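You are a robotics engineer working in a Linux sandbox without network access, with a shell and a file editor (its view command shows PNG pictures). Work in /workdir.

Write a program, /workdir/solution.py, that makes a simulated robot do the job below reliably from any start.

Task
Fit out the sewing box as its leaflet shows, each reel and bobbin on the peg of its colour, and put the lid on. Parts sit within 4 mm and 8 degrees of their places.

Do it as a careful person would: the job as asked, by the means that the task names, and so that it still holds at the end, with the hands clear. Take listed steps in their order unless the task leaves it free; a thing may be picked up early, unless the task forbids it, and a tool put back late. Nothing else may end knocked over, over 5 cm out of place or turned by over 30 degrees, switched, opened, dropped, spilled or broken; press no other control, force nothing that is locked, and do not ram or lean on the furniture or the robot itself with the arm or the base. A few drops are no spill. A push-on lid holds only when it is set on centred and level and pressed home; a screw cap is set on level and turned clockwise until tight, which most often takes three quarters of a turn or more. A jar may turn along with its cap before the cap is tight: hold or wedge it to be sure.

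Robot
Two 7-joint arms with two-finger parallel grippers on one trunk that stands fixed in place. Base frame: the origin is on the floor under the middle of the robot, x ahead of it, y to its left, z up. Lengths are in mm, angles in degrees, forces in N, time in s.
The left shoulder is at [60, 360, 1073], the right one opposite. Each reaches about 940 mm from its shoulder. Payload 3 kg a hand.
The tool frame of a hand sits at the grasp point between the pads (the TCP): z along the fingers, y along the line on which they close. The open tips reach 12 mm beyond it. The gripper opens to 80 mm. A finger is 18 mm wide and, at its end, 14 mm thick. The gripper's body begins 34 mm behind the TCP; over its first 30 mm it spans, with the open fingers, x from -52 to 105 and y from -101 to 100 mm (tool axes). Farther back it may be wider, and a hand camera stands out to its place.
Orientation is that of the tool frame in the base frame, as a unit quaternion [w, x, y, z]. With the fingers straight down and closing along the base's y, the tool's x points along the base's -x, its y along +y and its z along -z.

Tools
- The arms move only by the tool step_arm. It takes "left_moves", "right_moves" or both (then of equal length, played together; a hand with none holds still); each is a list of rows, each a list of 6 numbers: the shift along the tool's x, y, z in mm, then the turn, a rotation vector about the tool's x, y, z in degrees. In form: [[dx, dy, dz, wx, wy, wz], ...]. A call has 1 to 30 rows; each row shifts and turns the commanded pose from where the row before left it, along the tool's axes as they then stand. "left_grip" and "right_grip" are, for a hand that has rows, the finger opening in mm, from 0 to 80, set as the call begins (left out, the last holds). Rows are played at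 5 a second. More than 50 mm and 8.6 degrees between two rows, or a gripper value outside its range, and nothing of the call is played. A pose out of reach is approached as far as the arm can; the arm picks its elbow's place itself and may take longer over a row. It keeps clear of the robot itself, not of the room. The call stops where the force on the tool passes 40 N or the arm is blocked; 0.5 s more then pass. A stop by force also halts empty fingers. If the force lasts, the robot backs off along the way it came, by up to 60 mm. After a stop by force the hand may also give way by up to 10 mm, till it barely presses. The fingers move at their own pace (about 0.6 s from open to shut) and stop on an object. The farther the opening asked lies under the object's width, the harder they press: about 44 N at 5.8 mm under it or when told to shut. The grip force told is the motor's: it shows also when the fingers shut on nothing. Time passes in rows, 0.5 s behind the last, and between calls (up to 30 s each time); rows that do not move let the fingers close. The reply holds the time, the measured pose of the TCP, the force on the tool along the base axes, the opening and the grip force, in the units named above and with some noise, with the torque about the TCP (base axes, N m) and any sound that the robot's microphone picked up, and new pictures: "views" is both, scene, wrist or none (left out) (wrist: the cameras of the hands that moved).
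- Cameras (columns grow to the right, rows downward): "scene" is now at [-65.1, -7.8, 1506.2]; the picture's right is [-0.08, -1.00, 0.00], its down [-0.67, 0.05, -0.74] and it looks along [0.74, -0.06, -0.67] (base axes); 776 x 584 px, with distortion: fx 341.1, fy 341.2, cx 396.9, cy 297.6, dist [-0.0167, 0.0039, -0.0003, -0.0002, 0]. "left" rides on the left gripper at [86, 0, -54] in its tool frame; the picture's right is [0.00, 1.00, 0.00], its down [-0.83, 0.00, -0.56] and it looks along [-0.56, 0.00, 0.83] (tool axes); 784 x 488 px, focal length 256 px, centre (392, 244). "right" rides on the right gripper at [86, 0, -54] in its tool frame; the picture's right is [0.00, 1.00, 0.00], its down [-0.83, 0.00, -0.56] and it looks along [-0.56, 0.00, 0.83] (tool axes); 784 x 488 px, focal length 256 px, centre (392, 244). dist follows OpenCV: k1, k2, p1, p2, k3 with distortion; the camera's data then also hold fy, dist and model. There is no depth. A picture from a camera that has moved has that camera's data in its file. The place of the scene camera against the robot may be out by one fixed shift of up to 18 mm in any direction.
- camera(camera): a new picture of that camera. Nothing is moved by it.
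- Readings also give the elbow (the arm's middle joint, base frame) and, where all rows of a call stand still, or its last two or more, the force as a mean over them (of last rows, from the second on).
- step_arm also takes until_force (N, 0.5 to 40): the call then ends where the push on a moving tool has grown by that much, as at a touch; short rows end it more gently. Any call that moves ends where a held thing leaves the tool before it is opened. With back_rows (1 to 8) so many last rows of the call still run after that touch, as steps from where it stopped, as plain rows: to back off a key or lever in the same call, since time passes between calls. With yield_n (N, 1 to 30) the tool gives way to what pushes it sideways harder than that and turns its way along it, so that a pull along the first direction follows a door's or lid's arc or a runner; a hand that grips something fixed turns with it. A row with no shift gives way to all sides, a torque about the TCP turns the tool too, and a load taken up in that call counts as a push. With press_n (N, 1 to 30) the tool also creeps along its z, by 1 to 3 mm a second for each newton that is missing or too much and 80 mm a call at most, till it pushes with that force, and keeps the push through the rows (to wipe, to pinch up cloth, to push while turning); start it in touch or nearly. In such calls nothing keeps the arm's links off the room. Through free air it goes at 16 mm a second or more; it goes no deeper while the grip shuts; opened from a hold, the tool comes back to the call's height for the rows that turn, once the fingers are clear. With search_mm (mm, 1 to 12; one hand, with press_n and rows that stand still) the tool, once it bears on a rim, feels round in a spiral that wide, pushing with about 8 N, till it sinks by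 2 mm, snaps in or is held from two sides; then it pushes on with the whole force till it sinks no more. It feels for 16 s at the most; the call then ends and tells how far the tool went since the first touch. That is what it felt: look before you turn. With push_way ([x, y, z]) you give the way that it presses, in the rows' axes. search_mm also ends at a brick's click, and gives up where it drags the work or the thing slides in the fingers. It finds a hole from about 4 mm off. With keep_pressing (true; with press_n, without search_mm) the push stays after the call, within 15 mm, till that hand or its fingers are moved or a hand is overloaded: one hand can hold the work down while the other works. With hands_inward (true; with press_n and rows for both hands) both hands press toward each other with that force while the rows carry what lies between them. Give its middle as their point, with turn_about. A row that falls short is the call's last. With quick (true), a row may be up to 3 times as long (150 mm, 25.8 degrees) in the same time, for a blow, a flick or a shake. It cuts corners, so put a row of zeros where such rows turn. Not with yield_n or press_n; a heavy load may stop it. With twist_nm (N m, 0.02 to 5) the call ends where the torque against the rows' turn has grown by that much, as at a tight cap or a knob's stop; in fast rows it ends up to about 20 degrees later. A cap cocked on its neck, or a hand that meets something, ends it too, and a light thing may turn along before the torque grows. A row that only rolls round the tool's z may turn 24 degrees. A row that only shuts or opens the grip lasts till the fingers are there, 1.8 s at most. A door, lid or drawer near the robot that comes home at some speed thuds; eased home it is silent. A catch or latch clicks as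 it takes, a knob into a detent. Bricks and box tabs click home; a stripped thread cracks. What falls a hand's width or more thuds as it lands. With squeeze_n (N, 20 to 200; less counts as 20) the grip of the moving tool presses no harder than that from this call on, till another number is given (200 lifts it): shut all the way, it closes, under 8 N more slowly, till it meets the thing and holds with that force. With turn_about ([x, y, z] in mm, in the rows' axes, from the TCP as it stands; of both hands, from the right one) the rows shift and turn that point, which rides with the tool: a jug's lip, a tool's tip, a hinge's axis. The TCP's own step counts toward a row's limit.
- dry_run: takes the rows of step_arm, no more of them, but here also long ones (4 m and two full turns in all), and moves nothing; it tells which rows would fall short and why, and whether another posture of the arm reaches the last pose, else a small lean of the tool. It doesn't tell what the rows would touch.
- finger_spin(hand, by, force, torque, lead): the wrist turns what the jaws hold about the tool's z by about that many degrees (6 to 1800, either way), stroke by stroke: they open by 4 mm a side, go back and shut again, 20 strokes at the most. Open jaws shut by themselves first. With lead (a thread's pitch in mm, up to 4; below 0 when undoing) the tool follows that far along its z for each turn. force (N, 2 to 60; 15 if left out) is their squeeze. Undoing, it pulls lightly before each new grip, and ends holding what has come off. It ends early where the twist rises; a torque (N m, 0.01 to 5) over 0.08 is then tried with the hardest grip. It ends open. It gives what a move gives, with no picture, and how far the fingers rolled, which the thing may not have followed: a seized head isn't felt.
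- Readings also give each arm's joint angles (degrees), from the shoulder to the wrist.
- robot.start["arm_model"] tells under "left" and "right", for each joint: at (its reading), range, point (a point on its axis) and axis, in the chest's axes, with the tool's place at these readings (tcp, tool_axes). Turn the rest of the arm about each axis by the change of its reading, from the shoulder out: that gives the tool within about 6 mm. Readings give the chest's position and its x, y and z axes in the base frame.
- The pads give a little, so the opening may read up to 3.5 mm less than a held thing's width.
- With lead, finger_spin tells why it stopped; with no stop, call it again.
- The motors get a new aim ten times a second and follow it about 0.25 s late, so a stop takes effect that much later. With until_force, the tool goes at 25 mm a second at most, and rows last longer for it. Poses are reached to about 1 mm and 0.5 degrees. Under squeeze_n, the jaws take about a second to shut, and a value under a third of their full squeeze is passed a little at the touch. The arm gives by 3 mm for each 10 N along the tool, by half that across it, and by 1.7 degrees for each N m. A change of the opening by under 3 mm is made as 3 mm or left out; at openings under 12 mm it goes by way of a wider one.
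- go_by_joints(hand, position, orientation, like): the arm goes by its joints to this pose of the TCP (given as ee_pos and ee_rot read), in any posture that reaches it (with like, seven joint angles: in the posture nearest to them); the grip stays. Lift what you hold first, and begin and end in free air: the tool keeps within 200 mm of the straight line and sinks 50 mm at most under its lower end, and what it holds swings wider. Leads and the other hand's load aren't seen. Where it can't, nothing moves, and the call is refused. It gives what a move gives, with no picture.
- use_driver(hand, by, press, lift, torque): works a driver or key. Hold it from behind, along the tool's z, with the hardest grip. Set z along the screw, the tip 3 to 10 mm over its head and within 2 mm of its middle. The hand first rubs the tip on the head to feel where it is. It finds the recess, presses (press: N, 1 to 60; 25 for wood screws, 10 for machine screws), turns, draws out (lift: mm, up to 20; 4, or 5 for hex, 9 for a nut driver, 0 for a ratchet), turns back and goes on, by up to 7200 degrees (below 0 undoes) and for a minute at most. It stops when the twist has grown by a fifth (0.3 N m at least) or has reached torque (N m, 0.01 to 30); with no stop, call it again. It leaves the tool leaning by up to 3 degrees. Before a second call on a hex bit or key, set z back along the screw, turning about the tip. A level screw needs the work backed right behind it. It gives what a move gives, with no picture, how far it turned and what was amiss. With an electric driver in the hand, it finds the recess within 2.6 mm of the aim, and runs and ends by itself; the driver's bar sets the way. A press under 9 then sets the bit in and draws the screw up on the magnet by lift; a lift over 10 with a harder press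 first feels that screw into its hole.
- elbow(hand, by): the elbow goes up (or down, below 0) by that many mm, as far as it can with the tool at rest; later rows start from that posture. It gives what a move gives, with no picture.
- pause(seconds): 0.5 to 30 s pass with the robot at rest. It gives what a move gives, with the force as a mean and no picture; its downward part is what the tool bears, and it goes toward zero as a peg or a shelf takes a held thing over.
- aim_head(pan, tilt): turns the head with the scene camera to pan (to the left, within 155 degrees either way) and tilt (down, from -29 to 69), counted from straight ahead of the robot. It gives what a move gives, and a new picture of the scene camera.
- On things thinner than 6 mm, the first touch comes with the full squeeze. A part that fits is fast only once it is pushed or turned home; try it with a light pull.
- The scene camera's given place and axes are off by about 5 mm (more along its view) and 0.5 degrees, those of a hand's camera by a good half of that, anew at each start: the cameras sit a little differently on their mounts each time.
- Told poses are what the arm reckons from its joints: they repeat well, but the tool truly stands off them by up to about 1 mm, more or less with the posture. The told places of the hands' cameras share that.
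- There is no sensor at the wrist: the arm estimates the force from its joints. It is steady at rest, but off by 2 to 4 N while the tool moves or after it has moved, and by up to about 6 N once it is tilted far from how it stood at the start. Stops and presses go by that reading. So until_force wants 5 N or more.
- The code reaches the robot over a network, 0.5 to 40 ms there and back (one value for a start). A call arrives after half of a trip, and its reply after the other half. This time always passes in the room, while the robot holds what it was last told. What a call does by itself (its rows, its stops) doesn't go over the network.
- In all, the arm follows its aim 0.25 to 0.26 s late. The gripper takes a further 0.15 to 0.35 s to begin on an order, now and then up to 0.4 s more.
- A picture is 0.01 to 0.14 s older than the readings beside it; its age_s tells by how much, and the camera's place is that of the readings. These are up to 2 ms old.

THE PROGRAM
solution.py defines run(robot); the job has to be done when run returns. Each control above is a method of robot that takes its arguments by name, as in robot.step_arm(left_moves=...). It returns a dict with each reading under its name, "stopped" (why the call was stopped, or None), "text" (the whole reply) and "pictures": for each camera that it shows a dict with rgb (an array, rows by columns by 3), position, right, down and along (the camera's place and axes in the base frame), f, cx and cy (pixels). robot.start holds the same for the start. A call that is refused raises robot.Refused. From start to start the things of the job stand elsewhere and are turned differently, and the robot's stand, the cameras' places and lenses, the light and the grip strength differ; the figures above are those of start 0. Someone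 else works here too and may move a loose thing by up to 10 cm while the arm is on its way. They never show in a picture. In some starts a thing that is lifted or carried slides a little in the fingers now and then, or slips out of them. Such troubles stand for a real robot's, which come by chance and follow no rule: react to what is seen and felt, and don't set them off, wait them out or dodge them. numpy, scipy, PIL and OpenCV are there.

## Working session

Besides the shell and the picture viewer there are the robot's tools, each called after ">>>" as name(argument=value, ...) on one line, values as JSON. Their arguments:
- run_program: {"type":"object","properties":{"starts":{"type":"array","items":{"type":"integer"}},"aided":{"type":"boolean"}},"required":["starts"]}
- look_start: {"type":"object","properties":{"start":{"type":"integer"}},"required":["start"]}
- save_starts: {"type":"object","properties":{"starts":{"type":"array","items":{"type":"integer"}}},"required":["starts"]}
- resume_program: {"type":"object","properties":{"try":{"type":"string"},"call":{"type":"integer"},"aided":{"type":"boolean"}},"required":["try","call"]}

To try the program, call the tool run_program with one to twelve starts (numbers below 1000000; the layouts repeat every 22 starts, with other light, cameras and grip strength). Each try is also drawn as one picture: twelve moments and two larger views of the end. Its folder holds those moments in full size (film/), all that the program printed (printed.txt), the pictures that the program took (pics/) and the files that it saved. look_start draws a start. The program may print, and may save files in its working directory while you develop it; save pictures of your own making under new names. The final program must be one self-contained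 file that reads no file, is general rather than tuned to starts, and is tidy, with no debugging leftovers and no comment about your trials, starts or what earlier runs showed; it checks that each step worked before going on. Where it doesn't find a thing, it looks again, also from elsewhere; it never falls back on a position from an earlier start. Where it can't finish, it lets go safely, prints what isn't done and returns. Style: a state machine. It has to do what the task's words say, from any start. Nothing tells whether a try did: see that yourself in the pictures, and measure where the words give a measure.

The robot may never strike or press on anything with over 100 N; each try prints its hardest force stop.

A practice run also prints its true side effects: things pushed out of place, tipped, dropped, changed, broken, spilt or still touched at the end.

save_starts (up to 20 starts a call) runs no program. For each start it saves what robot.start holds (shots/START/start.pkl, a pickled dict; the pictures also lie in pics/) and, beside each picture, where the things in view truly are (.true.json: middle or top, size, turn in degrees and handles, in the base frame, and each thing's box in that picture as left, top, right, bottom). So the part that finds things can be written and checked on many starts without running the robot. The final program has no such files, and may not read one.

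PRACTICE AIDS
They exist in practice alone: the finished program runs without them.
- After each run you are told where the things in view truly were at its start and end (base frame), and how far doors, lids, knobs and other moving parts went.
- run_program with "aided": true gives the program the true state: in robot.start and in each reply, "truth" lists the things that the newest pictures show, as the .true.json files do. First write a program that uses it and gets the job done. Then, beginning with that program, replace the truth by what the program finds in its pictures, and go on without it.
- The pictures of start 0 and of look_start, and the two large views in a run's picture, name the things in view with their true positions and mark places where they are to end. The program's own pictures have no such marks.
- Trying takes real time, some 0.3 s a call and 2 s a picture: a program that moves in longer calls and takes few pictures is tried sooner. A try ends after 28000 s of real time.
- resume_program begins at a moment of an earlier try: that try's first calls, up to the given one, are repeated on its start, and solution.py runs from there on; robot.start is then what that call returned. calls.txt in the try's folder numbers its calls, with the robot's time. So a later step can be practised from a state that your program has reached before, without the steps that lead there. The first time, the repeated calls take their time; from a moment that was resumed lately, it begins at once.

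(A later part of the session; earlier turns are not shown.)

```bash
cd /workdir; cat src/p3_vision.py src/p5_arm.py
```

```text
# ---------------------------------------------------------------- seeing

class View:
    """A picture with the pose of its camera, in colours against the white of the table."""

    def __init__(self, picture, camera, hand):
        self.camera, self.hand, self.memo = camera, hand, {}
        self.focal, self.middle = picture['f'], np.array([picture['cx'], picture['cy']]) - 0.5
        rgb = picture['rgb'].astype(np.float32)
        self.size = np.array(rgb.shape[1::-1])
        rays = self.rays(np.mgrid[:self.size[1]:6, :self.size[0]:6][::-1].reshape(2, -1).T)
        ground = rgb[::6, ::6].reshape(-1, 3)[rays[:, 2] < -0.3]
        white = np.ones(3)
        for tolerance in (0.4, 0.15, 0.08):
            level = ground / white
            plain = ground[np.ptp(level, axis=1) < tolerance * level.mean(1)]
            if len(plain) > 30:
                white = np.median(plain[plain.sum(1) >= np.median(plain.sum(1))], axis=0)
        self.image = rgb / np.maximum(white, 60).astype(np.float32)

    def project(self, points):
        seen = apply(inverse(self.camera), points)
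        depth = np.maximum(seen[..., 2:], 1e-3)
        return seen[..., :2] / depth * self.focal + self.middle

    def rays(self, pixels):
        rays = np.c_[(pixels - self.middle) / self.focal, np.ones(len(pixels))] @ self.camera[:3, :3].T
        return rays / norm(rays)[:, None]

    def shows(self, pixels, border=3):
        return ((pixels > border) & (pixels < self.size - 1 - border)).all(-1)

    def colours(self, pixels, image=None):
        """The picture's values at a two-dimensional array of pixels."""
        grid = np.clip(pixels, -1e4, 1e4).astype(np.float32)
        return cv2.remap(self.image if image is None else image, grid[..., 0], grid[..., 1], cv2.INTER_LINEAR,
                         borderMode=cv2.BORDER_REPLICATE)

    def cast(self, pixels, things):
        """At each pixel the stuff of the foremost solid of the things, its number (-1: the table) and its range."""
        rays, stuff = self.rays(pixels), []
        foremost, reach = np.full(len(rays), -1), np.full(len(rays), np.inf)
        for thing in things:
            eye, local = apply(inverse(thing.pose), self.camera[:3, 3]), rays @ thing.pose[:3, :3]
            for solid in thing.solids:
                if solid.stuff != 'body' and (solid.stuff != 'glass' or thing is things[0]):
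                    t = solid.hit(eye, local)
                    foremost[t < reach] = len(stuff)
                    reach = np.minimum(t, reach)
                    stuff.append(solid.stuff)
        return np.array([*stuff, 'table'])[foremost], foremost, reach

    def beside(self, thing, others):
        return [other for other in (self.hand, *others) if other.name != thing.name]


class Outline:
    """Points on the visible outline of a thing's solids in one view, with the colour step expected across each."""

    def __init__(self, view, thing, others, spacing=3.0):
        self.view = view
        eye = apply(inverse(thing.pose), view.camera[:3, 3])
        points, ways, owners = [], [], []
        for index, solid in enumerate(s for s in thing.solids if s.stuff != 'body'):
            a, b = solid.outline(eye)
            run = np.r_[0, np.cumsum(norm(b - a) * view.focal / np.maximum(norm((a + b) / 2 - eye), 50))]
            at = np.arange(spacing / 2, run[-1], spacing)
            edge = np.searchsorted(run, at) - 1
            points.append(a[edge] + (b - a)[edge] * ((at - run[edge]) / np.diff(run)[edge])[:, None])
            ways.append(np.c_[(b - a)[edge] / norm(b - a)[edge, None], solid.centre - points[-1]])
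            owners.append(np.full(len(at), index))
        points, ways, owners = apply(thing.pose, np.vstack(points)), np.vstack(ways), np.concatenate(owners)
        pixels = view.project(points)
        keep = view.shows(pixels)
        points, ways, owners, pixels = points[keep], ways[keep], owners[keep], pixels[keep]
        along = view.project(points + 0.1 * ways[:, :3] @ thing.pose[:3, :3].T) - pixels
        inward = view.project(points + 0.01 * ways[:, 3:] @ thing.pose[:3, :3].T) - pixels
        normals = along[:, ::-1] * (1, -1) / (norm(along)[:, None] + 1e-12)
        normals *= np.where((normals * inward).sum(1) > 0, -1, 1)[:, None]

        sides = view.cast(np.vstack([pixels - 0.8 * normals, pixels + 0.8 * normals]), [thing, *view.beside(thing, others)])
        stuff, foremost, reach = (side.reshape(2, -1) for side in sides)
        hidden = (foremost[1] > owners.max(initial=0)) & (reach[1] < norm(points - view.camera[:3, 3]) - 5)
        keep = (foremost[0] == owners) & (stuff[0] != stuff[1]) & ~hidden
        self.points, self.pixels, self.normals = points[keep], pixels[keep], normals[keep]
        self.stuff = stuff[:, keep]
        self.gauges = np.array([gauge(*pair) for pair in self.stuff.T]).reshape(-1, 3)

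    def __len__(self):
        return len(self.points)

    def steps(self, offsets):
        """The colour step found at these offsets along each normal, as a share of the expected one."""
        lines = self.pixels[:, None] + offsets[:, None] * self.normals[:, None]
        inner, outer = (self.view.colours(lines + s * self.normals[:, None]) for s in (-1, 1))
        light = (inner + outer).mean((1, 2)) / [np.mean(STUFF[a]) + np.mean(STUFF[b]) for a, b in self.stuff.T]
        jump = (inner - outer) / np.clip(light, 0.6, 1.3)[:, None, None]
        steps = np.einsum('nsc,nc->ns', jump, self.gauges)
        unsigned = (self.stuff[0] == 'finger') & (self.stuff[1] != 'pad')
        steps[unsigned] = norm(jump[unsigned]) / 0.4
        return steps

    def rates(self, motions):
        """How far each point moves along its normal, in pixels, for each of these small motions."""
        return np.array([((self.view.project(apply(T, self.points)) - self.pixels) * self.normals).sum(1)
                         for T in motions]).T


@functools.cache
def gauge(inner, outer):
    """The weights of red, green and blue that best tell two stuffs apart, whatever their shading."""
    a, b = np.array(STUFF[inner]), np.array(STUFF[outer])
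    weights = np.linalg.solve(0.004 * np.eye(3) + 0.04 * (np.outer(a, a) + np.outer(b, b)), a - b)
    return weights / (weights @ (a - b))


STEP = 0.5            # pixels between the samples across an edge
SMALL = 0.01          # the share of a freedom by which its effect is tried


def best_motion(outlines, motions, span):
    """The amounts of the given small motions (each of its own scale) that bring the outlines onto edges.

    Searches about span scales wide, narrowing a cloud of guesses on ever sharper edges, then fits to a
    fraction of a pixel. Gives the amounts and the share of the outline that lies on an edge.
    """
    rates = np.vstack([outline.rates(motions) for outline in outlines]) / SMALL
    reach = int(min(60, 3 + 1.5 * span * np.percentile(norm(rates), 80)) / STEP)
    offsets = np.arange(-reach, reach + 1) * STEP
    steps = np.vstack([outline.steps(offsets) for outline in outlines])
    rows = np.arange(len(steps))
    strength = np.tanh(2 * np.maximum(steps, 0)) ** 2
    amounts, spread = np.zeros(rates.shape[1]), np.eye(rates.shape[1]) * span ** 2
    dice = np.random.default_rng(0)
    for _ in range(8):
        blur = 0.25 * np.median(np.sqrt(np.einsum('ni,ij,nj->n', rates, spread, rates)))
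        if blur < 0.15:
            break
        soft = ndimage.gaussian_filter1d(strength, blur / STEP, axis=1, mode='constant')
        guesses = np.vstack([amounts, dice.multivariate_normal(amounts, spread, 400)])
        some = rows[::len(rows) // 700 + 1]
        index = np.clip(np.rint(guesses @ rates[some].T / STEP).astype(int) + reach, 0, 2 * reach)
        best = guesses[np.argsort(-soft[some, index].sum(1))[:30]]
        amounts, spread = best[:8].mean(0), 0.15 * spread + 0.85 * np.cov(best.T).reshape(spread.shape)
    for window in (2.0, 1.5, 1.0, 1.0):
        expected = rates @ amounts
        peak = np.clip((np.maximum(steps, 0) * np.exp(-0.5 * ((offsets - expected[:, None]) / (1.5 * window)) ** 2))
                       .argmax(1), 2, 2 * reach - 2)
        for _ in range(2):
            peak = np.clip(peak + np.array([steps[rows, peak + k] for k in (-1, 0, 1)]).argmax(0) - 1, 2, 2 * reach - 2)
        low, mid, high = (steps[rows, peak + k] for k in (-2, 0, 2))
        found = offsets[peak] + np.clip(STEP * (high - low) / np.maximum(2 * mid - low - high, 1e-3), -0.5, 0.5)
        weight = strength[rows, peak] / (1 + ((found - expected) / (0.6 * window)) ** 2) ** 2
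        normal = rates.T @ (rates * weight[:, None]) / 4
        amounts = np.linalg.solve(normal + np.eye(len(amounts)), rates.T @ (weight * found) / 4)
    miss = found - rates @ amounts
    return amounts, np.mean((np.abs(miss) < 1.3) & (mid > 0.2))


def fit(thing, views, others, freedoms, span=1.0, pivot=None):
    """Moves the thing within its freedoms (rows of shift and turn) till its outline matches the views.

    Gives the share of the outline that is seen, 0 if too little of it is in view.
    """
    freedoms, support = np.array(freedoms, float), 0.0
    for width in (span, 0.25 * span, 0.0):
        outlines = [o for o in (Outline(view, thing, others) for view in views) if len(o)]
        if sum(map(len, outlines)) < 12:
            return 0.0
        about = thing.place if pivot is None else pivot
        motions = [screw(SMALL * freedom, about) for freedom in freedoms]
        amounts, support = best_motion(outlines, motions, width)
        thing.pose = screw(amounts @ freedoms, about) @ thing.pose
    return support


def presence(thing, views, others, rivals=()):
    """Of the pixels that would differ with the rivals in the thing's stead, the share that shows the thing."""
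    votes = []
    for view in views:
        corners = view.project(thing.corners())
        low, high = np.clip([corners.min(0), corners.max(0)], 0, view.size - 1)
        pixels = np.stack(np.meshgrid(*np.linspace(low, high, 44).T), -1).reshape(-1, 2)
        own, rival = (view.cast(pixels, [*scene, *view.beside(thing, others)])[0] for scene in ([thing], rivals))
        differ = (own != rival) & (own != 'glass') & (rival != 'glass')
        votes += [gauge(a, b) @ (colour - np.add(STUFF[a], STUFF[b]) / 2) > 0
                  for colour, a, b in zip(view.colours(pixels[None])[0, differ], own[differ], rival[differ])]
    return (sum(votes) + 2) / (len(votes) + 4)


# ---------------------------------------------------------------- the arms

DOWN = np.diag([-1.0, 1.0, -1.0, 1.0])
STILL = [0.0] * 6
REACH = 716.0
POSTURE = [0.0, 15.0, 0.0, 120.0, 0.0, 55.0, 0.0]


def tool_pose(point, yaw, tilt):
    """The fingers point down and lean by the tilt toward the heading yaw; a positive tilt lowers the camera."""
    return pose(*point, yaw) @ screw([0, 0, 0, 0, -tilt, 0]) @ DOWN


def angles_of(tools):
    """The yaw and the tilt of tool poses."""
    across, way = tools[..., :3, 1], tools[..., :3, 2]
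    return (np.degrees(np.arctan2(-across[..., 0], across[..., 1])),
            np.degrees(np.arctan2(way[..., 0] * across[..., 1] - way[..., 1] * across[..., 0], -way[..., 2])))


def raised(T, height):
    return pose(z=height) @ T


def camera_pose(picture):
    T = np.eye(4)
    T[:3, :3] = Rotation.from_matrix(np.array([picture['right'], picture['down'], picture['along']]).T).as_matrix()
    T[:3, 3] = picture['position']
    return T


class Hindered(Exception):
    """Something has stopped the arm on its way."""


class Arm:
    """An arm with its camera. In the offering poses its fingers lie level, one over the other."""

    def __init__(self, robot, side):
        self.robot, self.side, self.sign = robot, side, 1 if side == 'left' else -1
        self.shoulder = np.array([60.0, 360.0 * self.sign, 1073.0])
        self.home = tool_pose((650, 430 * self.sign, 1020), 0, 0)
        self.offers = [pose(620, 0, 1000, -57 * self.sign) @ screw([0, 0, 0, 0, 90, 0]) @ pose(yaw=s) for s in (90, -90)]
        self.read(robot.start)
        self.aim, self.shunned = self.pose.copy(), []
        self.mount = self.told_mount = inverse(self.pose) @ camera_pose(robot.start['pictures'][side])

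    def read(self, reply):
        self.pose = pose(*reply[self.side + '_ee_pos'])
        self.pose[:3, :3] = Rotation.from_quat(np.roll(reply[self.side + '_ee_rot'], -1)).as_matrix()
        self.opening, self.joints = reply[self.side + '_opening'], reply[self.side + '_joint angles']
        self.stopped, self.short = reply.get('stopped'), 'out of reach' in reply['text']

    def stretch(self, tools):
        """How far from the shoulder the wrist has to go."""
        way = tools[..., :3, 2]
        wrist = tools[..., :3, 3] - 207 * way - self.shoulder
        along = (wrist * way).sum(-1)
        return np.hypot(along, np.sqrt(norm(wrist) ** 2 - along ** 2) - 88)

    def bearing(self, points):
        offset = points - self.shoulder
        return np.degrees(np.arctan2(offset[..., 1], offset[..., 0]))

    def twist(self, tools):
        """How far the last joint has to stand from the middle of its range."""
        return wrap(angles_of(tools)[0] - self.bearing(tools[..., :3, 3]) + 45 * self.sign)

    def strain(self, tools):
        """The cost of holding these poses: infinite where the arm cannot, high near those that have failed."""
        stretch, twist, tilt = self.stretch(tools), np.abs(self.twist(tools)), angles_of(tools)[1]
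        costs = np.maximum(stretch - 695, 0) ** 2 / 70 + twist / 200 + ((tilt + 8) / 31) ** 2 + 30 * abs(tools[:, 2, 1])
        for tool in self.shunned:
            costs += 8 * np.exp(-(((tools - tool) * (2, 2, 2, 0.03)) ** 2).sum((1, 2)))
        return np.where((stretch < REACH) & (twist < 145 - 2.5 * np.maximum(abs(tilt + 7.5) - 37.5, 0)), costs, np.inf)

    def drawn_in(self, tool, stretch=REACH - 8):
        """The pose moved toward the shoulder as far as it takes to need no more than this stretch."""
        while self.stretch(tool) > stretch:
            tool = pose(*0.005 * (self.shoulder - tool[:3, 3])[:2]) @ tool
        return tool

    def path(self, goal):
        """Poses from here to the goal that stay within reach and turn the wrist the way it can go."""
        ends = np.array([self.pose, goal])
        points, tilts, twists = ends[:, :3, 3], angles_of(ends)[1], self.twist(ends)
        count = int(max(norm(points[1] - points[0]) / 20, np.ptp(tilts) / 5, np.ptp(twists) / 5)) + 1
        poses = []
        for share in np.arange(1, count) / count:
            point, tilt, twist = (a + share * (b - a) for a, b in (points, tilts, twists))
            tool = tool_pose(point, twist + self.bearing(point) - 45 * self.sign, tilt)
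            poses.append(self.drawn_in(tool, max(REACH - 8, *self.stretch(ends))))
        return np.array([self.pose, *poses, goal])

    def step(self, rows, opening=None, **options):
        options[self.side + '_moves'] = rows
        if opening is not None:
            options[self.side + '_grip'] = float(np.clip(opening, 0, 80))
        reply = self.robot.step_arm(**options)
        self.read(reply)
        for row in rows:
            self.aim = self.aim @ screw(row)
        miss = inverse(self.aim) @ self.pose
        trust = 1.0 if self.stopped or self.short else 0.25
        self.aim = self.aim @ screw(trust * np.r_[miss[:3, 3], rotation_of(miss)])
        return reply

    def follow(self, poses, stride=25.0, **options):
        """Goes through the poses in straight lines. Tells whether nothing stopped the arm."""
        rows, at = [], self.aim
        for goal in poses:
            turn, shift = rotation_of(inverse(at) @ goal), goal[:3, 3] - at[:3, 3]
            count = int(max(norm(shift) / stride, norm(turn) / 7)) + 1
            for k in range(count):
                axes = (at @ screw([0, 0, 0, *(turn * k / count)]))[:3, :3]
                rows.append((np.r_[shift @ axes, turn] / count).tolist())
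            at = goal
        rows.append(STILL)
        for first in range(0, len(rows), 30):
            self.step(rows[first:first + 30], **options)
            if self.stopped:
                return False
        if self.short and norm(self.pose[:3, 3] - at[:3, 3]) > 3:
            raise Hindered
        return True

    def swing(self, goal):
        """Goes by the joints to the goal, in a posture far from their limits. Tells whether it got there."""
        orientation = np.roll(Rotation.from_matrix(goal[:3, :3]).as_quat(), 1)
        with contextlib.suppress(self.robot.Refused):
            self.read(self.robot.go_by_joints(hand=self.side, position=goal[:3, 3].tolist(),
                                              orientation=orientation.tolist(), like=POSTURE))
            self.aim = self.pose.copy()
        return norm(self.pose[:3, 3] - goal[:3, 3]) < 5

    def roll_over(self):
        """Rolls the wrist by half a turn, the way that it has room to."""
        quarter = pose(yaw=90 * self.sign * np.sign(self.joints[6] + 45.01))
        return self.follow([self.pose @ quarter, self.pose @ quarter @ quarter])

    def reach_out(self, offer):
        """Goes to an offering pose, if need be by way of the other one. Tells whether it got there."""
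        return self.swing(offer) or self.swing(offer @ pose(yaw=180)) and self.roll_over()

    def withdraw(self):
        """Goes home from an offering pose."""
        if not (self.swing(self.home) or self.roll_over() and self.swing(self.home)):
            raise Hindered

    def hand(self, name='hand'):
        return Thing(name, hand_solids(round(self.opening)), self.pose.copy())

    def grip(self, opening, **options):
        self.step([STILL] * 6, opening, **options)

    def look(self):
        picture = self.step([STILL], views='wrist')['pictures'][self.side]
        self.pose[:3, :3] = camera_pose(picture)[:3, :3] @ self.told_mount[:3, :3].T
        return View(picture, self.pose @ self.mount, self.hand())

    def calibrate(self, views):
        """Finds how the camera sits on the hand from the open fingers in its views, and corrects these."""
        hand = Thing('hand', hand_solids(80), pose(z=5000))
        copies = [copy.copy(view) for view in views]
        for view in copies:
            view.camera, view.hand = hand.pose @ self.mount, hand
        if fit(hand, copies, [], np.diag([3, 3, 3, 0.2, 0.2, 0.2]), 1.5, copies[0].camera[:3, 3]) > 0.3:
            self.mount = inverse(hand.pose) @ copies[0].camera
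        for view in views:
            view.camera = view.hand.pose @ self.mount
```

```bash
cd /workdir; cat src/p6_planning.py; cat tmp/devtail.py
```

```text
# ---------------------------------------------------------------- choosing grips

ANYHOW, ALONG = range(0, 360, 10), (90, -90)
PADS = tuple(itertools.product((0, -3.5, 3.5, -6.5, 6.5), (0,), (0, 5, 9)))
TIPS = tuple(itertools.product((0, -6, 6), (0, -9, 9), (0,)))


@dataclasses.dataclass
class Grip:
    """Ways to hold a part."""
    width: float                # between the fingers
    heights: tuple              # over the part's foot of the spot that they close on, the best first
    symmetry: int = 10          # the least turn that leaves the part as it was
    headings: tuple = (0,)      # of the hand on the part
    offsets: tuple = (0,)       # of the spot along the part
    tilts: tuple = range(-45, 31, 5)
    pads: tuple = ((0, 0, 0),)  # where in the tool frame the spot may lie
    frame: np.ndarray = None    # the frame that all this is told in, if it is not the part's own

    def holds(self):
        """The tool poses in the part's frame, and what each costs."""
        spots = list(itertools.product(self.offsets, self.heights, self.headings))
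        holds = (np.array([pose(0, *spot) for spot in spots])[:, None, None]
                 @ np.array([tool_pose((0, 0, 0), 0, tilt) for tilt in self.tilts])[:, None]
                 @ inverse([pose(*pad) for pad in self.pads])).reshape(-1, 4, 4)
        costs = np.add.outer([0.08 * abs(y) + 0.3 * abs(z - self.heights[0]) for y, z, _ in spots],
                             np.tile(np.abs(self.pads) @ (0.5, 0.3, 0.3), len(self.tilts)))
        return holds if self.frame is None else self.frame @ holds, costs.ravel()

    def twins(self, T):
        return np.array([T @ pose(yaw=yaw) for yaw in range(0, 360, self.symmetry)])


@dataclasses.dataclass
class Step:
    """A step of the leaflet: where the part belongs and how it gets there."""
    receiver: str
    seat: np.ndarray            # the part's pose on the receiver
    entry: float                # how far over its seat the part meets the receiver
    fall: float                 # how far over its seat it may be let go
    grip: Grip
    lead: tuple = ()            # the way in, as shifts and turns from the seat in the receiver's axes
    loose: bool = False         # nothing holds it in its place
    soft: bool = False
    press: float = 0.0          # the force that sends it home


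def leaflet():
    """The steps in their order. A close fit is led in with one end low and clear, then drawn up to that wall."""
    depth = LIP_TOP - FLOOR
    divider_lead = ((2, 0, 30), (2, 0, 24), (-0.7, 0, 24), (-0.7, 0, 7))
    rack_lead = ((-3, 2.5, 33, 1.5), (-3, 2.5, 26.5, 1.5), (0.6, -1.2, 26.5, 1.5), (0.6, -1.2, 20, 1.5), (0, 0, 16))
    lid_lead = ((3.5, 3.5, 11, -1, 1.7), (3.5, 3.5, 5.7, -1, 1.7), (-1.5, -1.5, 5.7, -1, 1.7), (-1, -1, 2))
    steps = {'long divider': Step('box', pose(CROSS_X, 0, FLOOR), depth, 0,
                                  Grip(5, (22, 25), 180, ALONG, range(-90, 91, 15)))}
    for name, y in (('first short divider', GROOVE_Y), ('second short divider', -GROOVE_Y)):
        steps[name] = Step('box', pose(-19.7, y, FLOOR, 90), depth, 0,
                           Grip(5, (22, 25), 360, ALONG, range(-20, 21, 10)), divider_lead)
    steps['rack'] = Step('box', pose(RACK_X, 0, FLOOR), depth, 0, Grip(16, (53, 57), 360, ANYHOW), rack_lead)
    for colour, y in PEGS.items():
        steps[colour + ' reel'] = Step('rack', pose(0, y, BOARD), 52, 28, Grip(24, (28, 32, 36)))
    for colour, y in PEGS.items():
        steps[colour + ' bobbin'] = Step('rack', pose(0, y, BOARD + 36), 16, 7.5, Grip(19.5, (14, 15.5, 17)))
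    steps['needle case'] = Step('rack', pose(0, -POST_Y, BOARD - SOCKET), SOCKET, 3.5, Grip(16, (42, 47, 52)))
    steps['thimble'] = Step('rack', pose(0, POST_Y, 28), 13, 9, Grip(18, (15, 17, 19)))
    steps['pincushion'] = Step('box', pose(-26.5, 77, FLOOR), depth, 20, Grip(53, (28, 31)), loose=True, soft=True)
    steps['tape measure'] = Step('box', pose(-26.5, 0, FLOOR), depth, 20, Grip(52, (24, 21), 360, ANYHOW), loose=True)
    steps['button tin'] = Step('box', pose(-26.5, -77, FLOOR), depth, 20, Grip(54, (29, 26)), loose=True)
    steps['lid'] = Step('box', pose(0, 0, WALL_TOP), 5, 0, Grip(23, (71, 74), 360, ANYHOW), lid_lead, press=20)
    return steps


def edge_grip(divider, turn, headings, offsets):
    """The ways to take a divider that is turned over by this angle by its edges."""
    lying = divider.at(divider.rest(turn, 0))
    width, _, height = np.ptp(lying.corners(), axis=0)
    return Grip(width, np.linspace(13.7, max(height + 4, 15.7), 3), 360, headings, offsets, frame=inverse(lying.pose))


def fingertips(part):
    """The ways to set the fingertips on top of a part, to drag it along."""
    top = pose(*part.place[:2], part.corners()[:, 2].max())
    return Grip(0, (16, 19), 360, ANYHOW, pads=TIPS, frame=inverse(part.pose) @ top)


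def grips(part, step):
    """The usual grip for a part that stands, then those that suit it however it lies."""
    if part.upright:
        yield step.grip
    if part.name in SLOTS:
        turn = np.degrees(np.arctan2(-part.pose[2, 0], part.pose[2, 2]))
        yield edge_grip(part, turn, ALONG, np.linspace(-0.42, 0.42, 15) * part.size[1])
    elif part.round:
        heights = sorted(np.arange(3, part.size[2] - 2, 6), key=lambda z: abs(z - part.size[2] / 2))
        yield Grip(step.grip.width, heights, tilts=ANYHOW, pads=PADS)
    else:
        yield dataclasses.replace(step.grip, tilts=ANYHOW, pads=PADS)
    if part.round and not step.soft:
        yield Grip(part.size[2], (0,), 360, (0, 180), tilts=ANYHOW, pads=PADS, frame=screw([*part.centre, 90, 0, 0]))


MAP = tuple(int(cells * CELL) for cells in CELLS)
MARGINS = {2: 9.0, 4: 2.5, 7: 0.0}      # room around the hand, and what it costs to have no more
DRAGS = (4, 8, 12, 16, 20, 28, 40, 60, 80, 100)
SLACKS = (10, 5)                        # how much wider than a part the fingers open


@functools.cache
def hand_skin(opening):
    """Points on the hand in the tool frame, its body taken a little larger than it is."""
    points = np.vstack([solid.skin(4.0) for solid in hand_solids(opening)[:-1]])
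    points[points[:, 2] < -30, 2] += 3
    return thinned(points, 3.0)


def shadow(corners, low, shape):
    """Which cells of a patch of the map, beginning at the low cell, lie under the hull of the corners."""
    outline = cv2.convexHull(np.rint((corners[:, :2] - CORNER - low)[:, ::-1] * 16).astype(np.int32))
    return cv2.fillConvexPoly(np.zeros(np.maximum(shape, 1), np.uint8), outline, 1, shift=4)[:shape[0], :shape[1]] > 0


def ground_map(corners, table):
    """A map, in cells of 1 mm, of the height that the hand keeps to: the table among the job's things, higher
    around them, where other things may lie, and a steep bank behind them, where the leaflet stands."""
    outside = (~shadow(corners, 0, MAP)).astype(np.uint8)
    bank = 2.5 * (cv2.distanceTransform(outside, cv2.DIST_L2, 5) - 32)
    behind = np.minimum.accumulate(outside, axis=0) == 0
    behind[:int(np.percentile(corners[:, 0], 90) - CORNER[0])] = False
    return (table + 1.5 + np.clip(bank, 0, np.where(behind, 250, 30))).astype(np.float32)


def relief(things, ground, margin):
    """A map of the height that just clears the ground and all things within the margin."""
    heights = np.zeros_like(ground)
    for thing in things:
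        for solid in thing.solids:
            corners, planes = apply(thing.pose, solid.corners), solid.planes @ inverse(thing.pose)
            low, high = np.clip([corners.min(0)[:2] - CORNER - 1, corners.max(0)[:2] - CORNER + 2], 0, MAP).astype(int)
            patch = heights[low[0]:high[0], low[1]:high[1]]
            x, y = np.ogrid[:len(patch), :patch.shape[1]]
            top = np.min([-(a * (x + low[0] + CORNER[0]) + b * (y + low[1] + CORNER[1]) + d) / c
                          for a, b, c, d in planes if c > 0.3] , axis=0)
            np.maximum(patch, np.minimum(top, corners[:, 2].max()) + 3.5, patch, where=shadow(corners, low, patch.shape))
    return np.maximum(ground, cv2.dilate(heights, cv2.getStructuringElement(cv2.MORPH_ELLIPSE, (2 * margin + 1,) * 2)))


def rise_needed(heights, tools, points):
    """How much higher than each of the tool poses the points ride clear of a relief."""
    rises, points = np.zeros(len(tools)), np.c_[points, np.ones(len(points))].T.astype(np.float32)
    for first in range(0, len(tools), 200):
        x, y, z = (pose(*-CORNER) @ tools[first:first + 200])[:, :3].astype(np.float32).transpose(1, 0, 2) @ points
        rises[first:first + 200] = (cv2.remap(heights, y, x, cv2.INTER_NEAREST, None, cv2.BORDER_REPLICATE) - z).max(1)
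    return rises


def rate_poses(tools, arms, reliefs, points, fall=0.0, prior=None):
    """For tool poses reached from above: the cost for each arm, and how far short of each the hand has to stop.

    With the prior costs for each arm, only the most promising poses are looked at closely.
    """
    flat = tools.reshape(-1, 4, 4)
    strains, costs, rises = np.full((len(arms), len(flat)), np.inf), np.full(len(flat), np.inf), np.zeros(len(flat))
    left = np.flatnonzero((np.abs(flat[:, 2, 1]) < 0.52) & (flat[:, 2, 2] < -0.33))
    strains[:, left] = [arm.strain(flat[left]) for arm in arms]
    strains += 0 if prior is None else prior.reshape(strains.shape)
    left = np.flatnonzero(np.isfinite(strains.min(0)))
    left = left[rise_needed(reliefs[min(reliefs)], flat[left], points[::19]) <= fall]
    if prior is not None:
        left = left[np.argsort(strains.min(0)[left])[:4000]]
    for margin, heights in reliefs.items():
        rise = np.maximum(rise_needed(heights, flat[left], points), 0)
        left, rise = left[rise <= fall], rise[rise <= fall]
        cost = MARGINS[margin] + 0.25 * rise
        better = cost < costs[left]
        costs[left[better]], rises[left[better]] = cost[better], rise[better]
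    return (strains + costs).reshape(len(arms), *tools.shape[:-2]), rises.reshape(tools.shape[:-2])


@dataclasses.dataclass
class Plan:
    cost: float
    part: Thing
    grip: Grip
    opening: int
    arm: Arm
    hold: np.ndarray            # the tool's pose in the part's frame
    start: np.ndarray           # the part's pose now and where it is let go, each turned to suit the grip
    goal: np.ndarray
    rest: np.ndarray            # where it then comes to rest
    fall: float


def plans(part, grip, targets, others, arms, ground, fall=0.0):
    """For each target the cheapest way, if any, to bring the part there with the hand clear of all else, the best
    first. A target is the pose in which the part is to rest, followed by those from which it comes to the same."""
    holds, hold_costs = grip.holds()
    starts = np.vstack([grip.twins(T) for T in (part.pose, part.flipped(1))[:1 + part.reversible]])
    reliefs, own = {margin: relief(others, ground, margin) for margin in MARGINS}, relief([part], ground, 0)
    around = {margin: np.maximum(heights, own) for margin, heights in reliefs.items()}
    for opening in (round(grip.width + slack) for slack in SLACKS):
        points, found = hand_skin(opening), []
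        picks = rate_poses(starts[:, None] @ holds, arms, around, points)[0] + hold_costs
        usable = np.flatnonzero(np.isfinite(picks.min((0, 1))))
        for goals in targets if len(usable) else ():
            leans = 1 - goals[:, 2, :3] @ goals[0, 2, :3]
            prior = picks[..., usable].min(1, keepdims=True) + 8 * leans[:, None] / max(leans.max(), 0.01)
            totals, rises = rate_poses(goals[:, None] @ holds[usable], arms, reliefs, points, fall, prior)
            arm, end, k = np.unravel_index(totals.argmin(), totals.shape)
            if np.isfinite(totals.min()):
                found.append(Plan(totals.min(), part, grip, opening, arms[arm], holds[usable[k]],
                                  starts[picks[arm, :, usable[k]].argmin()], goals[end], goals[0], rises[end, k]))
        yield from sorted(found, key=lambda plan: plan.cost)


def free_spots(part, rest, others, ground, wish):
    """Shifts that bring the part, lying as the rest tells, onto bare table: with room and near the wish first."""
    points = thinned(apply(rest, part.skin) * (1, 1, 0), 4.0) + (0, 0, ground.min())
    spots = np.array([pose(*(wish[:2] + way)) for way in itertools.product(range(-60, 181, 10), range(-400, 401, 10))])
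    costs = np.full(len(spots), np.inf)
    edge = cv2.dilate(ground, np.ones((61, 61)))
    for margin, cost in ((6, 200), (15, 100), (35, 0)):
        costs[rise_needed(relief(others, edge, margin), spots, points) < 1] = cost
    costs += norm(spots[:, :2, 3] - wish[:2])
    while np.isfinite(costs.min()):
        spot = spots[costs.argmin()]
        yield spot
        costs[norm(spots[:, :2, 3] - spot[:2, 3]) < 40] = np.inf


def roomier(part, others, arms, ground):
    """Poses to which the part can be dragged so that it lies flat with room for the hand across it, the best first."""
    reliefs = {margin: relief(others, ground, margin) for margin in MARGINS}

    def heights_under(shift):
        cells = apply(shift, outline)[:, :2] - CORNER
        return ndimage.map_coordinates(reliefs[min(reliefs)], cells.T, order=0, mode='nearest')

    outline = thinned(apply(part.pose, part.skin) * (1, 1, 0), 2.5)
    floor, drags, efforts = heights_under(np.eye(4)).min(), [np.eye(4)], [-1]
    for heading, length, turn in itertools.product(np.radians(range(0, 360, 15)), DRAGS, (0, -45, 45, -90, 90)):
        motion = np.array([length * np.cos(heading), length * np.sin(heading), 0, 0, 0, turn])
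        way = [screw(share * motion, part.place) for share in np.linspace(0, 1, 8)]
        overlap = np.array([np.mean(heights_under(shift) > floor + 3) for shift in way])
        if overlap[-1] == 0 and (overlap - np.minimum.accumulate(overlap)).max() < 0.04:
            drags.append(way[-1])
            efforts.append(0.03 * (length + abs(turn)))
    flat = part.at(part.levelled())
    widths = np.array([np.ptp(apply(pose(yaw=-yaw), flat.corners())[:, 1]) for yaw in ANYHOW])
    spot = (*flat.place[:2], floor + max(np.ptp(flat.corners()[:, 2]) / 2 + 5.5, 13))
    tools = np.array([tool_pose(spot, yaw, tilt) for yaw, width in zip(ANYHOW, widths) for tilt in (-25, 0, 25)
                      if width < widths.min() + 1])
    points = hand_skin(min(round(widths.min()) + min(SLACKS), 80))
    costs = rate_poses(np.array(drags)[:, None] @ tools, arms, reliefs, points)[0].min((0, 2)) + efforts
    return [drags[k] @ part.pose for k in np.argsort(costs)[:8] if costs[k] < costs[0]]


# ================= development only
import pickle as _pk, time as _time, traceback as _tb, os as _os
np.set_printoptions(precision=2, suppress=True, linewidth=220)
_CFG = {}
_LOG = [None]
def log(*a):
    if _LOG[0]: print(*a, file=_LOG[0], flush=True)
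def _six(T): return np.r_[T[:3, 3], rotation_of(T)]
_fit = fit
_QUIET = [0]
def fit(thing, views, others, freedoms, span=1.0, pivot=None):
    b = thing.pose.copy(); s = _fit(thing, views, others, freedoms, span, pivot)
    if not _QUIET[0]:
        log('    fit', thing.name, [getattr(v, 'k', None) for v in views], 'sup %.2f' % s, 'at', thing.pose[:3, 3], 'd', thing.pose[:3, 3] - b[:3, 3], rotation_of(thing.pose @ inverse(b)))
    return s
_search = search
def search(thing, views, others, *a, **k):
    _QUIET[0] += 1; t0 = _time.process_time()
    try: r = _search(thing, views, others, *a, **k)
    finally: _QUIET[0] -= 1
    log('    search', thing.name, a[1:], None if r[1] is None else (r[1][:3, 3].round(1), round(yaw_of(r[1])), round(lean_of(r[1]))), '%.2f' % r[0], '%.0fs' % (_time.process_time() - t0))
    return r
_hunt = hunt
def hunt(thing, views, others, table):
    _QUIET[0] += 1; t0 = _time.process_time()
    try: r = _hunt(thing, views, others, table)
    finally: _QUIET[0] -= 1
    if not _QUIET[0]: log('    hunt', thing.name, len(views), thing.at(r[1]).place.round(1), round(yaw_of(r[1])), 'lean', round(lean_of(r[1])), '%.2f' % r[0], '%.0fs' % (_time.process_time() - t0))
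    return r
_presence = presence
def presence(thing, views, others, rivals=()):
    p = _presence(thing, views, others, rivals)
    if not _QUIET[0] and p < 0.7: log('    presence', thing.name, '%.2f' % p)
    return p
_fs = Job.follow_slide
def _fs2(self, view):
    h = self.hold.copy(); s0 = self.sight[0]; _QUIET[0] += 1
    try: _fs(self, view)
    finally: _QUIET[0] -= 1
    if not np.allclose(h, self.hold): log('    SLIDE', _six(h @ inverse(self.hold)), '%.2f > %.2f' % (s0, self.sight[0]))
Job.follow_slide = _fs2
_look = Arm.look
_VIEWS = {}
def _look2(self):
    v = _look(self); v.k = self.robot.n
    if getattr(self.robot, 'replay', False): _VIEWS[v.k] = v
    return v
Arm.look = _look2
class _Rec:
    def __init__(s, robot):
        s.r = robot; s.start = robot.start; s.Refused = robot.Refused; s.n = 0; s.armed = 0; s.watch = None; s.told = set(); s.dice = np.random.default_rng(int(robot.start['pictures']['scene']['rgb'].sum()) + _CFG.get('seed', 0)); s.f = open('calls.pkl', 'wb'); s.dump('start', {}, robot.start)
    def dump(s, name, kw, r):
        d = dict(r); d['pictures'] = {k: {**p, 'rgb': cv2.imencode('.png', p['rgb'])[1]} for k, p in r.get('pictures', {}).items()}
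        _pk.dump((name, kw, d), s.f); s.f.flush()
    def __getattr__(s, name):
        def call(**kw):
            h = 'left' if 'left_moves' in kw else 'right'; rows = kw.get(h + '_moves', [])
            if s.armed and name == 'step_arm' and len(rows) >= 9 and 'until_force' not in kw:
                k = int(s.dice.integers(2, len(rows) - 1)); w, s.armed = s.armed, 0
                s.r.step_arm(**{h + '_moves': rows[:k]})
                s.r.step_arm(**{h + '_moves': (rows[k:k + 1] + [STILL] * 2), h + '_grip': min(w + 8, 80)})
                r = dict(s.r.step_arm(**{h + '_moves': [STILL] * 5, h + '_grip': 0})); r['stopped'] = 'STAGED: the held thing left the tool'
            else: r = getattr(s.r, name)(**kw)
            s.n += 1; s.dump(name, kw, r); _logcall(s.n, name, kw, r)
            for t in r.get('truth', []) if s.watch else []:
                if s.watch in t['name'] and t.get('tilt') and str(t) not in s.told: s.told.add(str(t)); log('    TRUTH', t['name'], t['centre'], t['yaw'], 'tilt', t['tilt'])
            return r
        return call
def _logcall(n, name, kw, r):
    h = 'left' if 'left_moves' in kw else 'right'
    if 'right_ee_pos' not in r: log('  #%d' % n, name, r['text'][:200]); return
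    o = {k: v for k, v in kw.items() if 'moves' not in k}
    extra = ' OUT_OF_REACH' if 'out of reach' in r['text'] else ''
    if 'search_mm' in kw or r.get('sound') or 'heard' in r['text']: extra += ' TEXT ' + r['text'][:260].replace('\n', '|')
    log('  #%d' % n, h[0], len(kw.get(h + '_moves', [])), o or '', 't%.0f' % r['t'], r[h + '_ee_pos'], 'F', r[h + '_contact_force'], 'o', r[h + '_opening'], ('STOP ' + r['stopped'][:60]) if r['stopped'] else '', extra)
def _drive(job, hook=None):
    state = job.survey
    while state:
        log('STATE', state.__name__, job.part.name if job.part else '')
        if state.__name__ == 'approach':
            p = job.plan; log('    plan', p.arm.side, 'cost %.1f' % p.cost, 'fall %.1f' % p.fall, 'pick', np.array(angles_of(p.start @ p.hold)), '%.0f' % p.arm.stretch(p.start @ p.hold), 'place', np.array(angles_of(p.goal @ p.hold)), '%.0f' % p.arm.stretch(p.goal @ p.hold), 'hold', p.hold[:3, 3], 'open', p.opening, 'lean %.0f>%.0f>%.0f' % (lean_of(p.start), lean_of(p.goal), lean_of(p.rest)), 'roll %.2f %.2f' % ((p.start @ p.hold)[2, 1], (p.goal @ p.hold)[2, 1]), 'to', job.receiver.name if job.receiver else p.goal[:3, 3])
        if hook: hook(job, state.__name__)
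        state = job.advance(state)
    log('END', len(job.fitted), {k: v for k, v in job.tries.items() if v > 1})
_DROPPED = set()
def _stage(job, state):
    rec = job.arms[0].robot
    if state == 'choose' and _CFG.get('last') in job.fitted + list(_SKIPPED): job.steps = {k: v for k, v in job.steps.items() if k in job.fitted}
    if state == 'carry' and job.receiver and job.part.name not in _DROPPED and any(w in job.part.name for w in _CFG.get('drop', ())):
        _DROPPED.add(job.part.name); rec.armed = job.plan.grip.width; rec.watch = job.part.name.split()[-1]
    if state == 'align': rec.armed = 0
    if state == 'insert' and job.receiver and job.step.loose and _CFG.get('off') and job.part.name not in _DROPPED:
        _DROPPED.add(job.part.name); d = rec.dice.uniform(-6, 6, 2); job.seat = pose(*d) @ job.seat @ pose(yaw=rec.dice.uniform(-25, 25)); log('    STAGED offset', d)
_SKIPPED = set()
_give_up = Job.give_up
def _give_up2(self, reason):
    name = self.next_step(); log('FAILED', name, reason)
    if not _CFG or name is None or self.extent is None or name in ('rack', 'long divider') or self.hold is not None or self.offered: return _give_up(self, reason)
    gone = {name, name.replace('reel', 'bobbin')}; _SKIPPED.update(gone)
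    self.steps = {k: v for k, v in self.steps.items() if k not in gone}
    return self.choose
Job.give_up = _give_up2
def run(robot):
    _LOG[0] = open('log.txt', 'w')
    try: _drive(Job(_Rec(robot)), _stage if _CFG else None)
    except Exception: log(_tb.format_exc()); print('CRASH', _tb.format_exc()[-300:])
```

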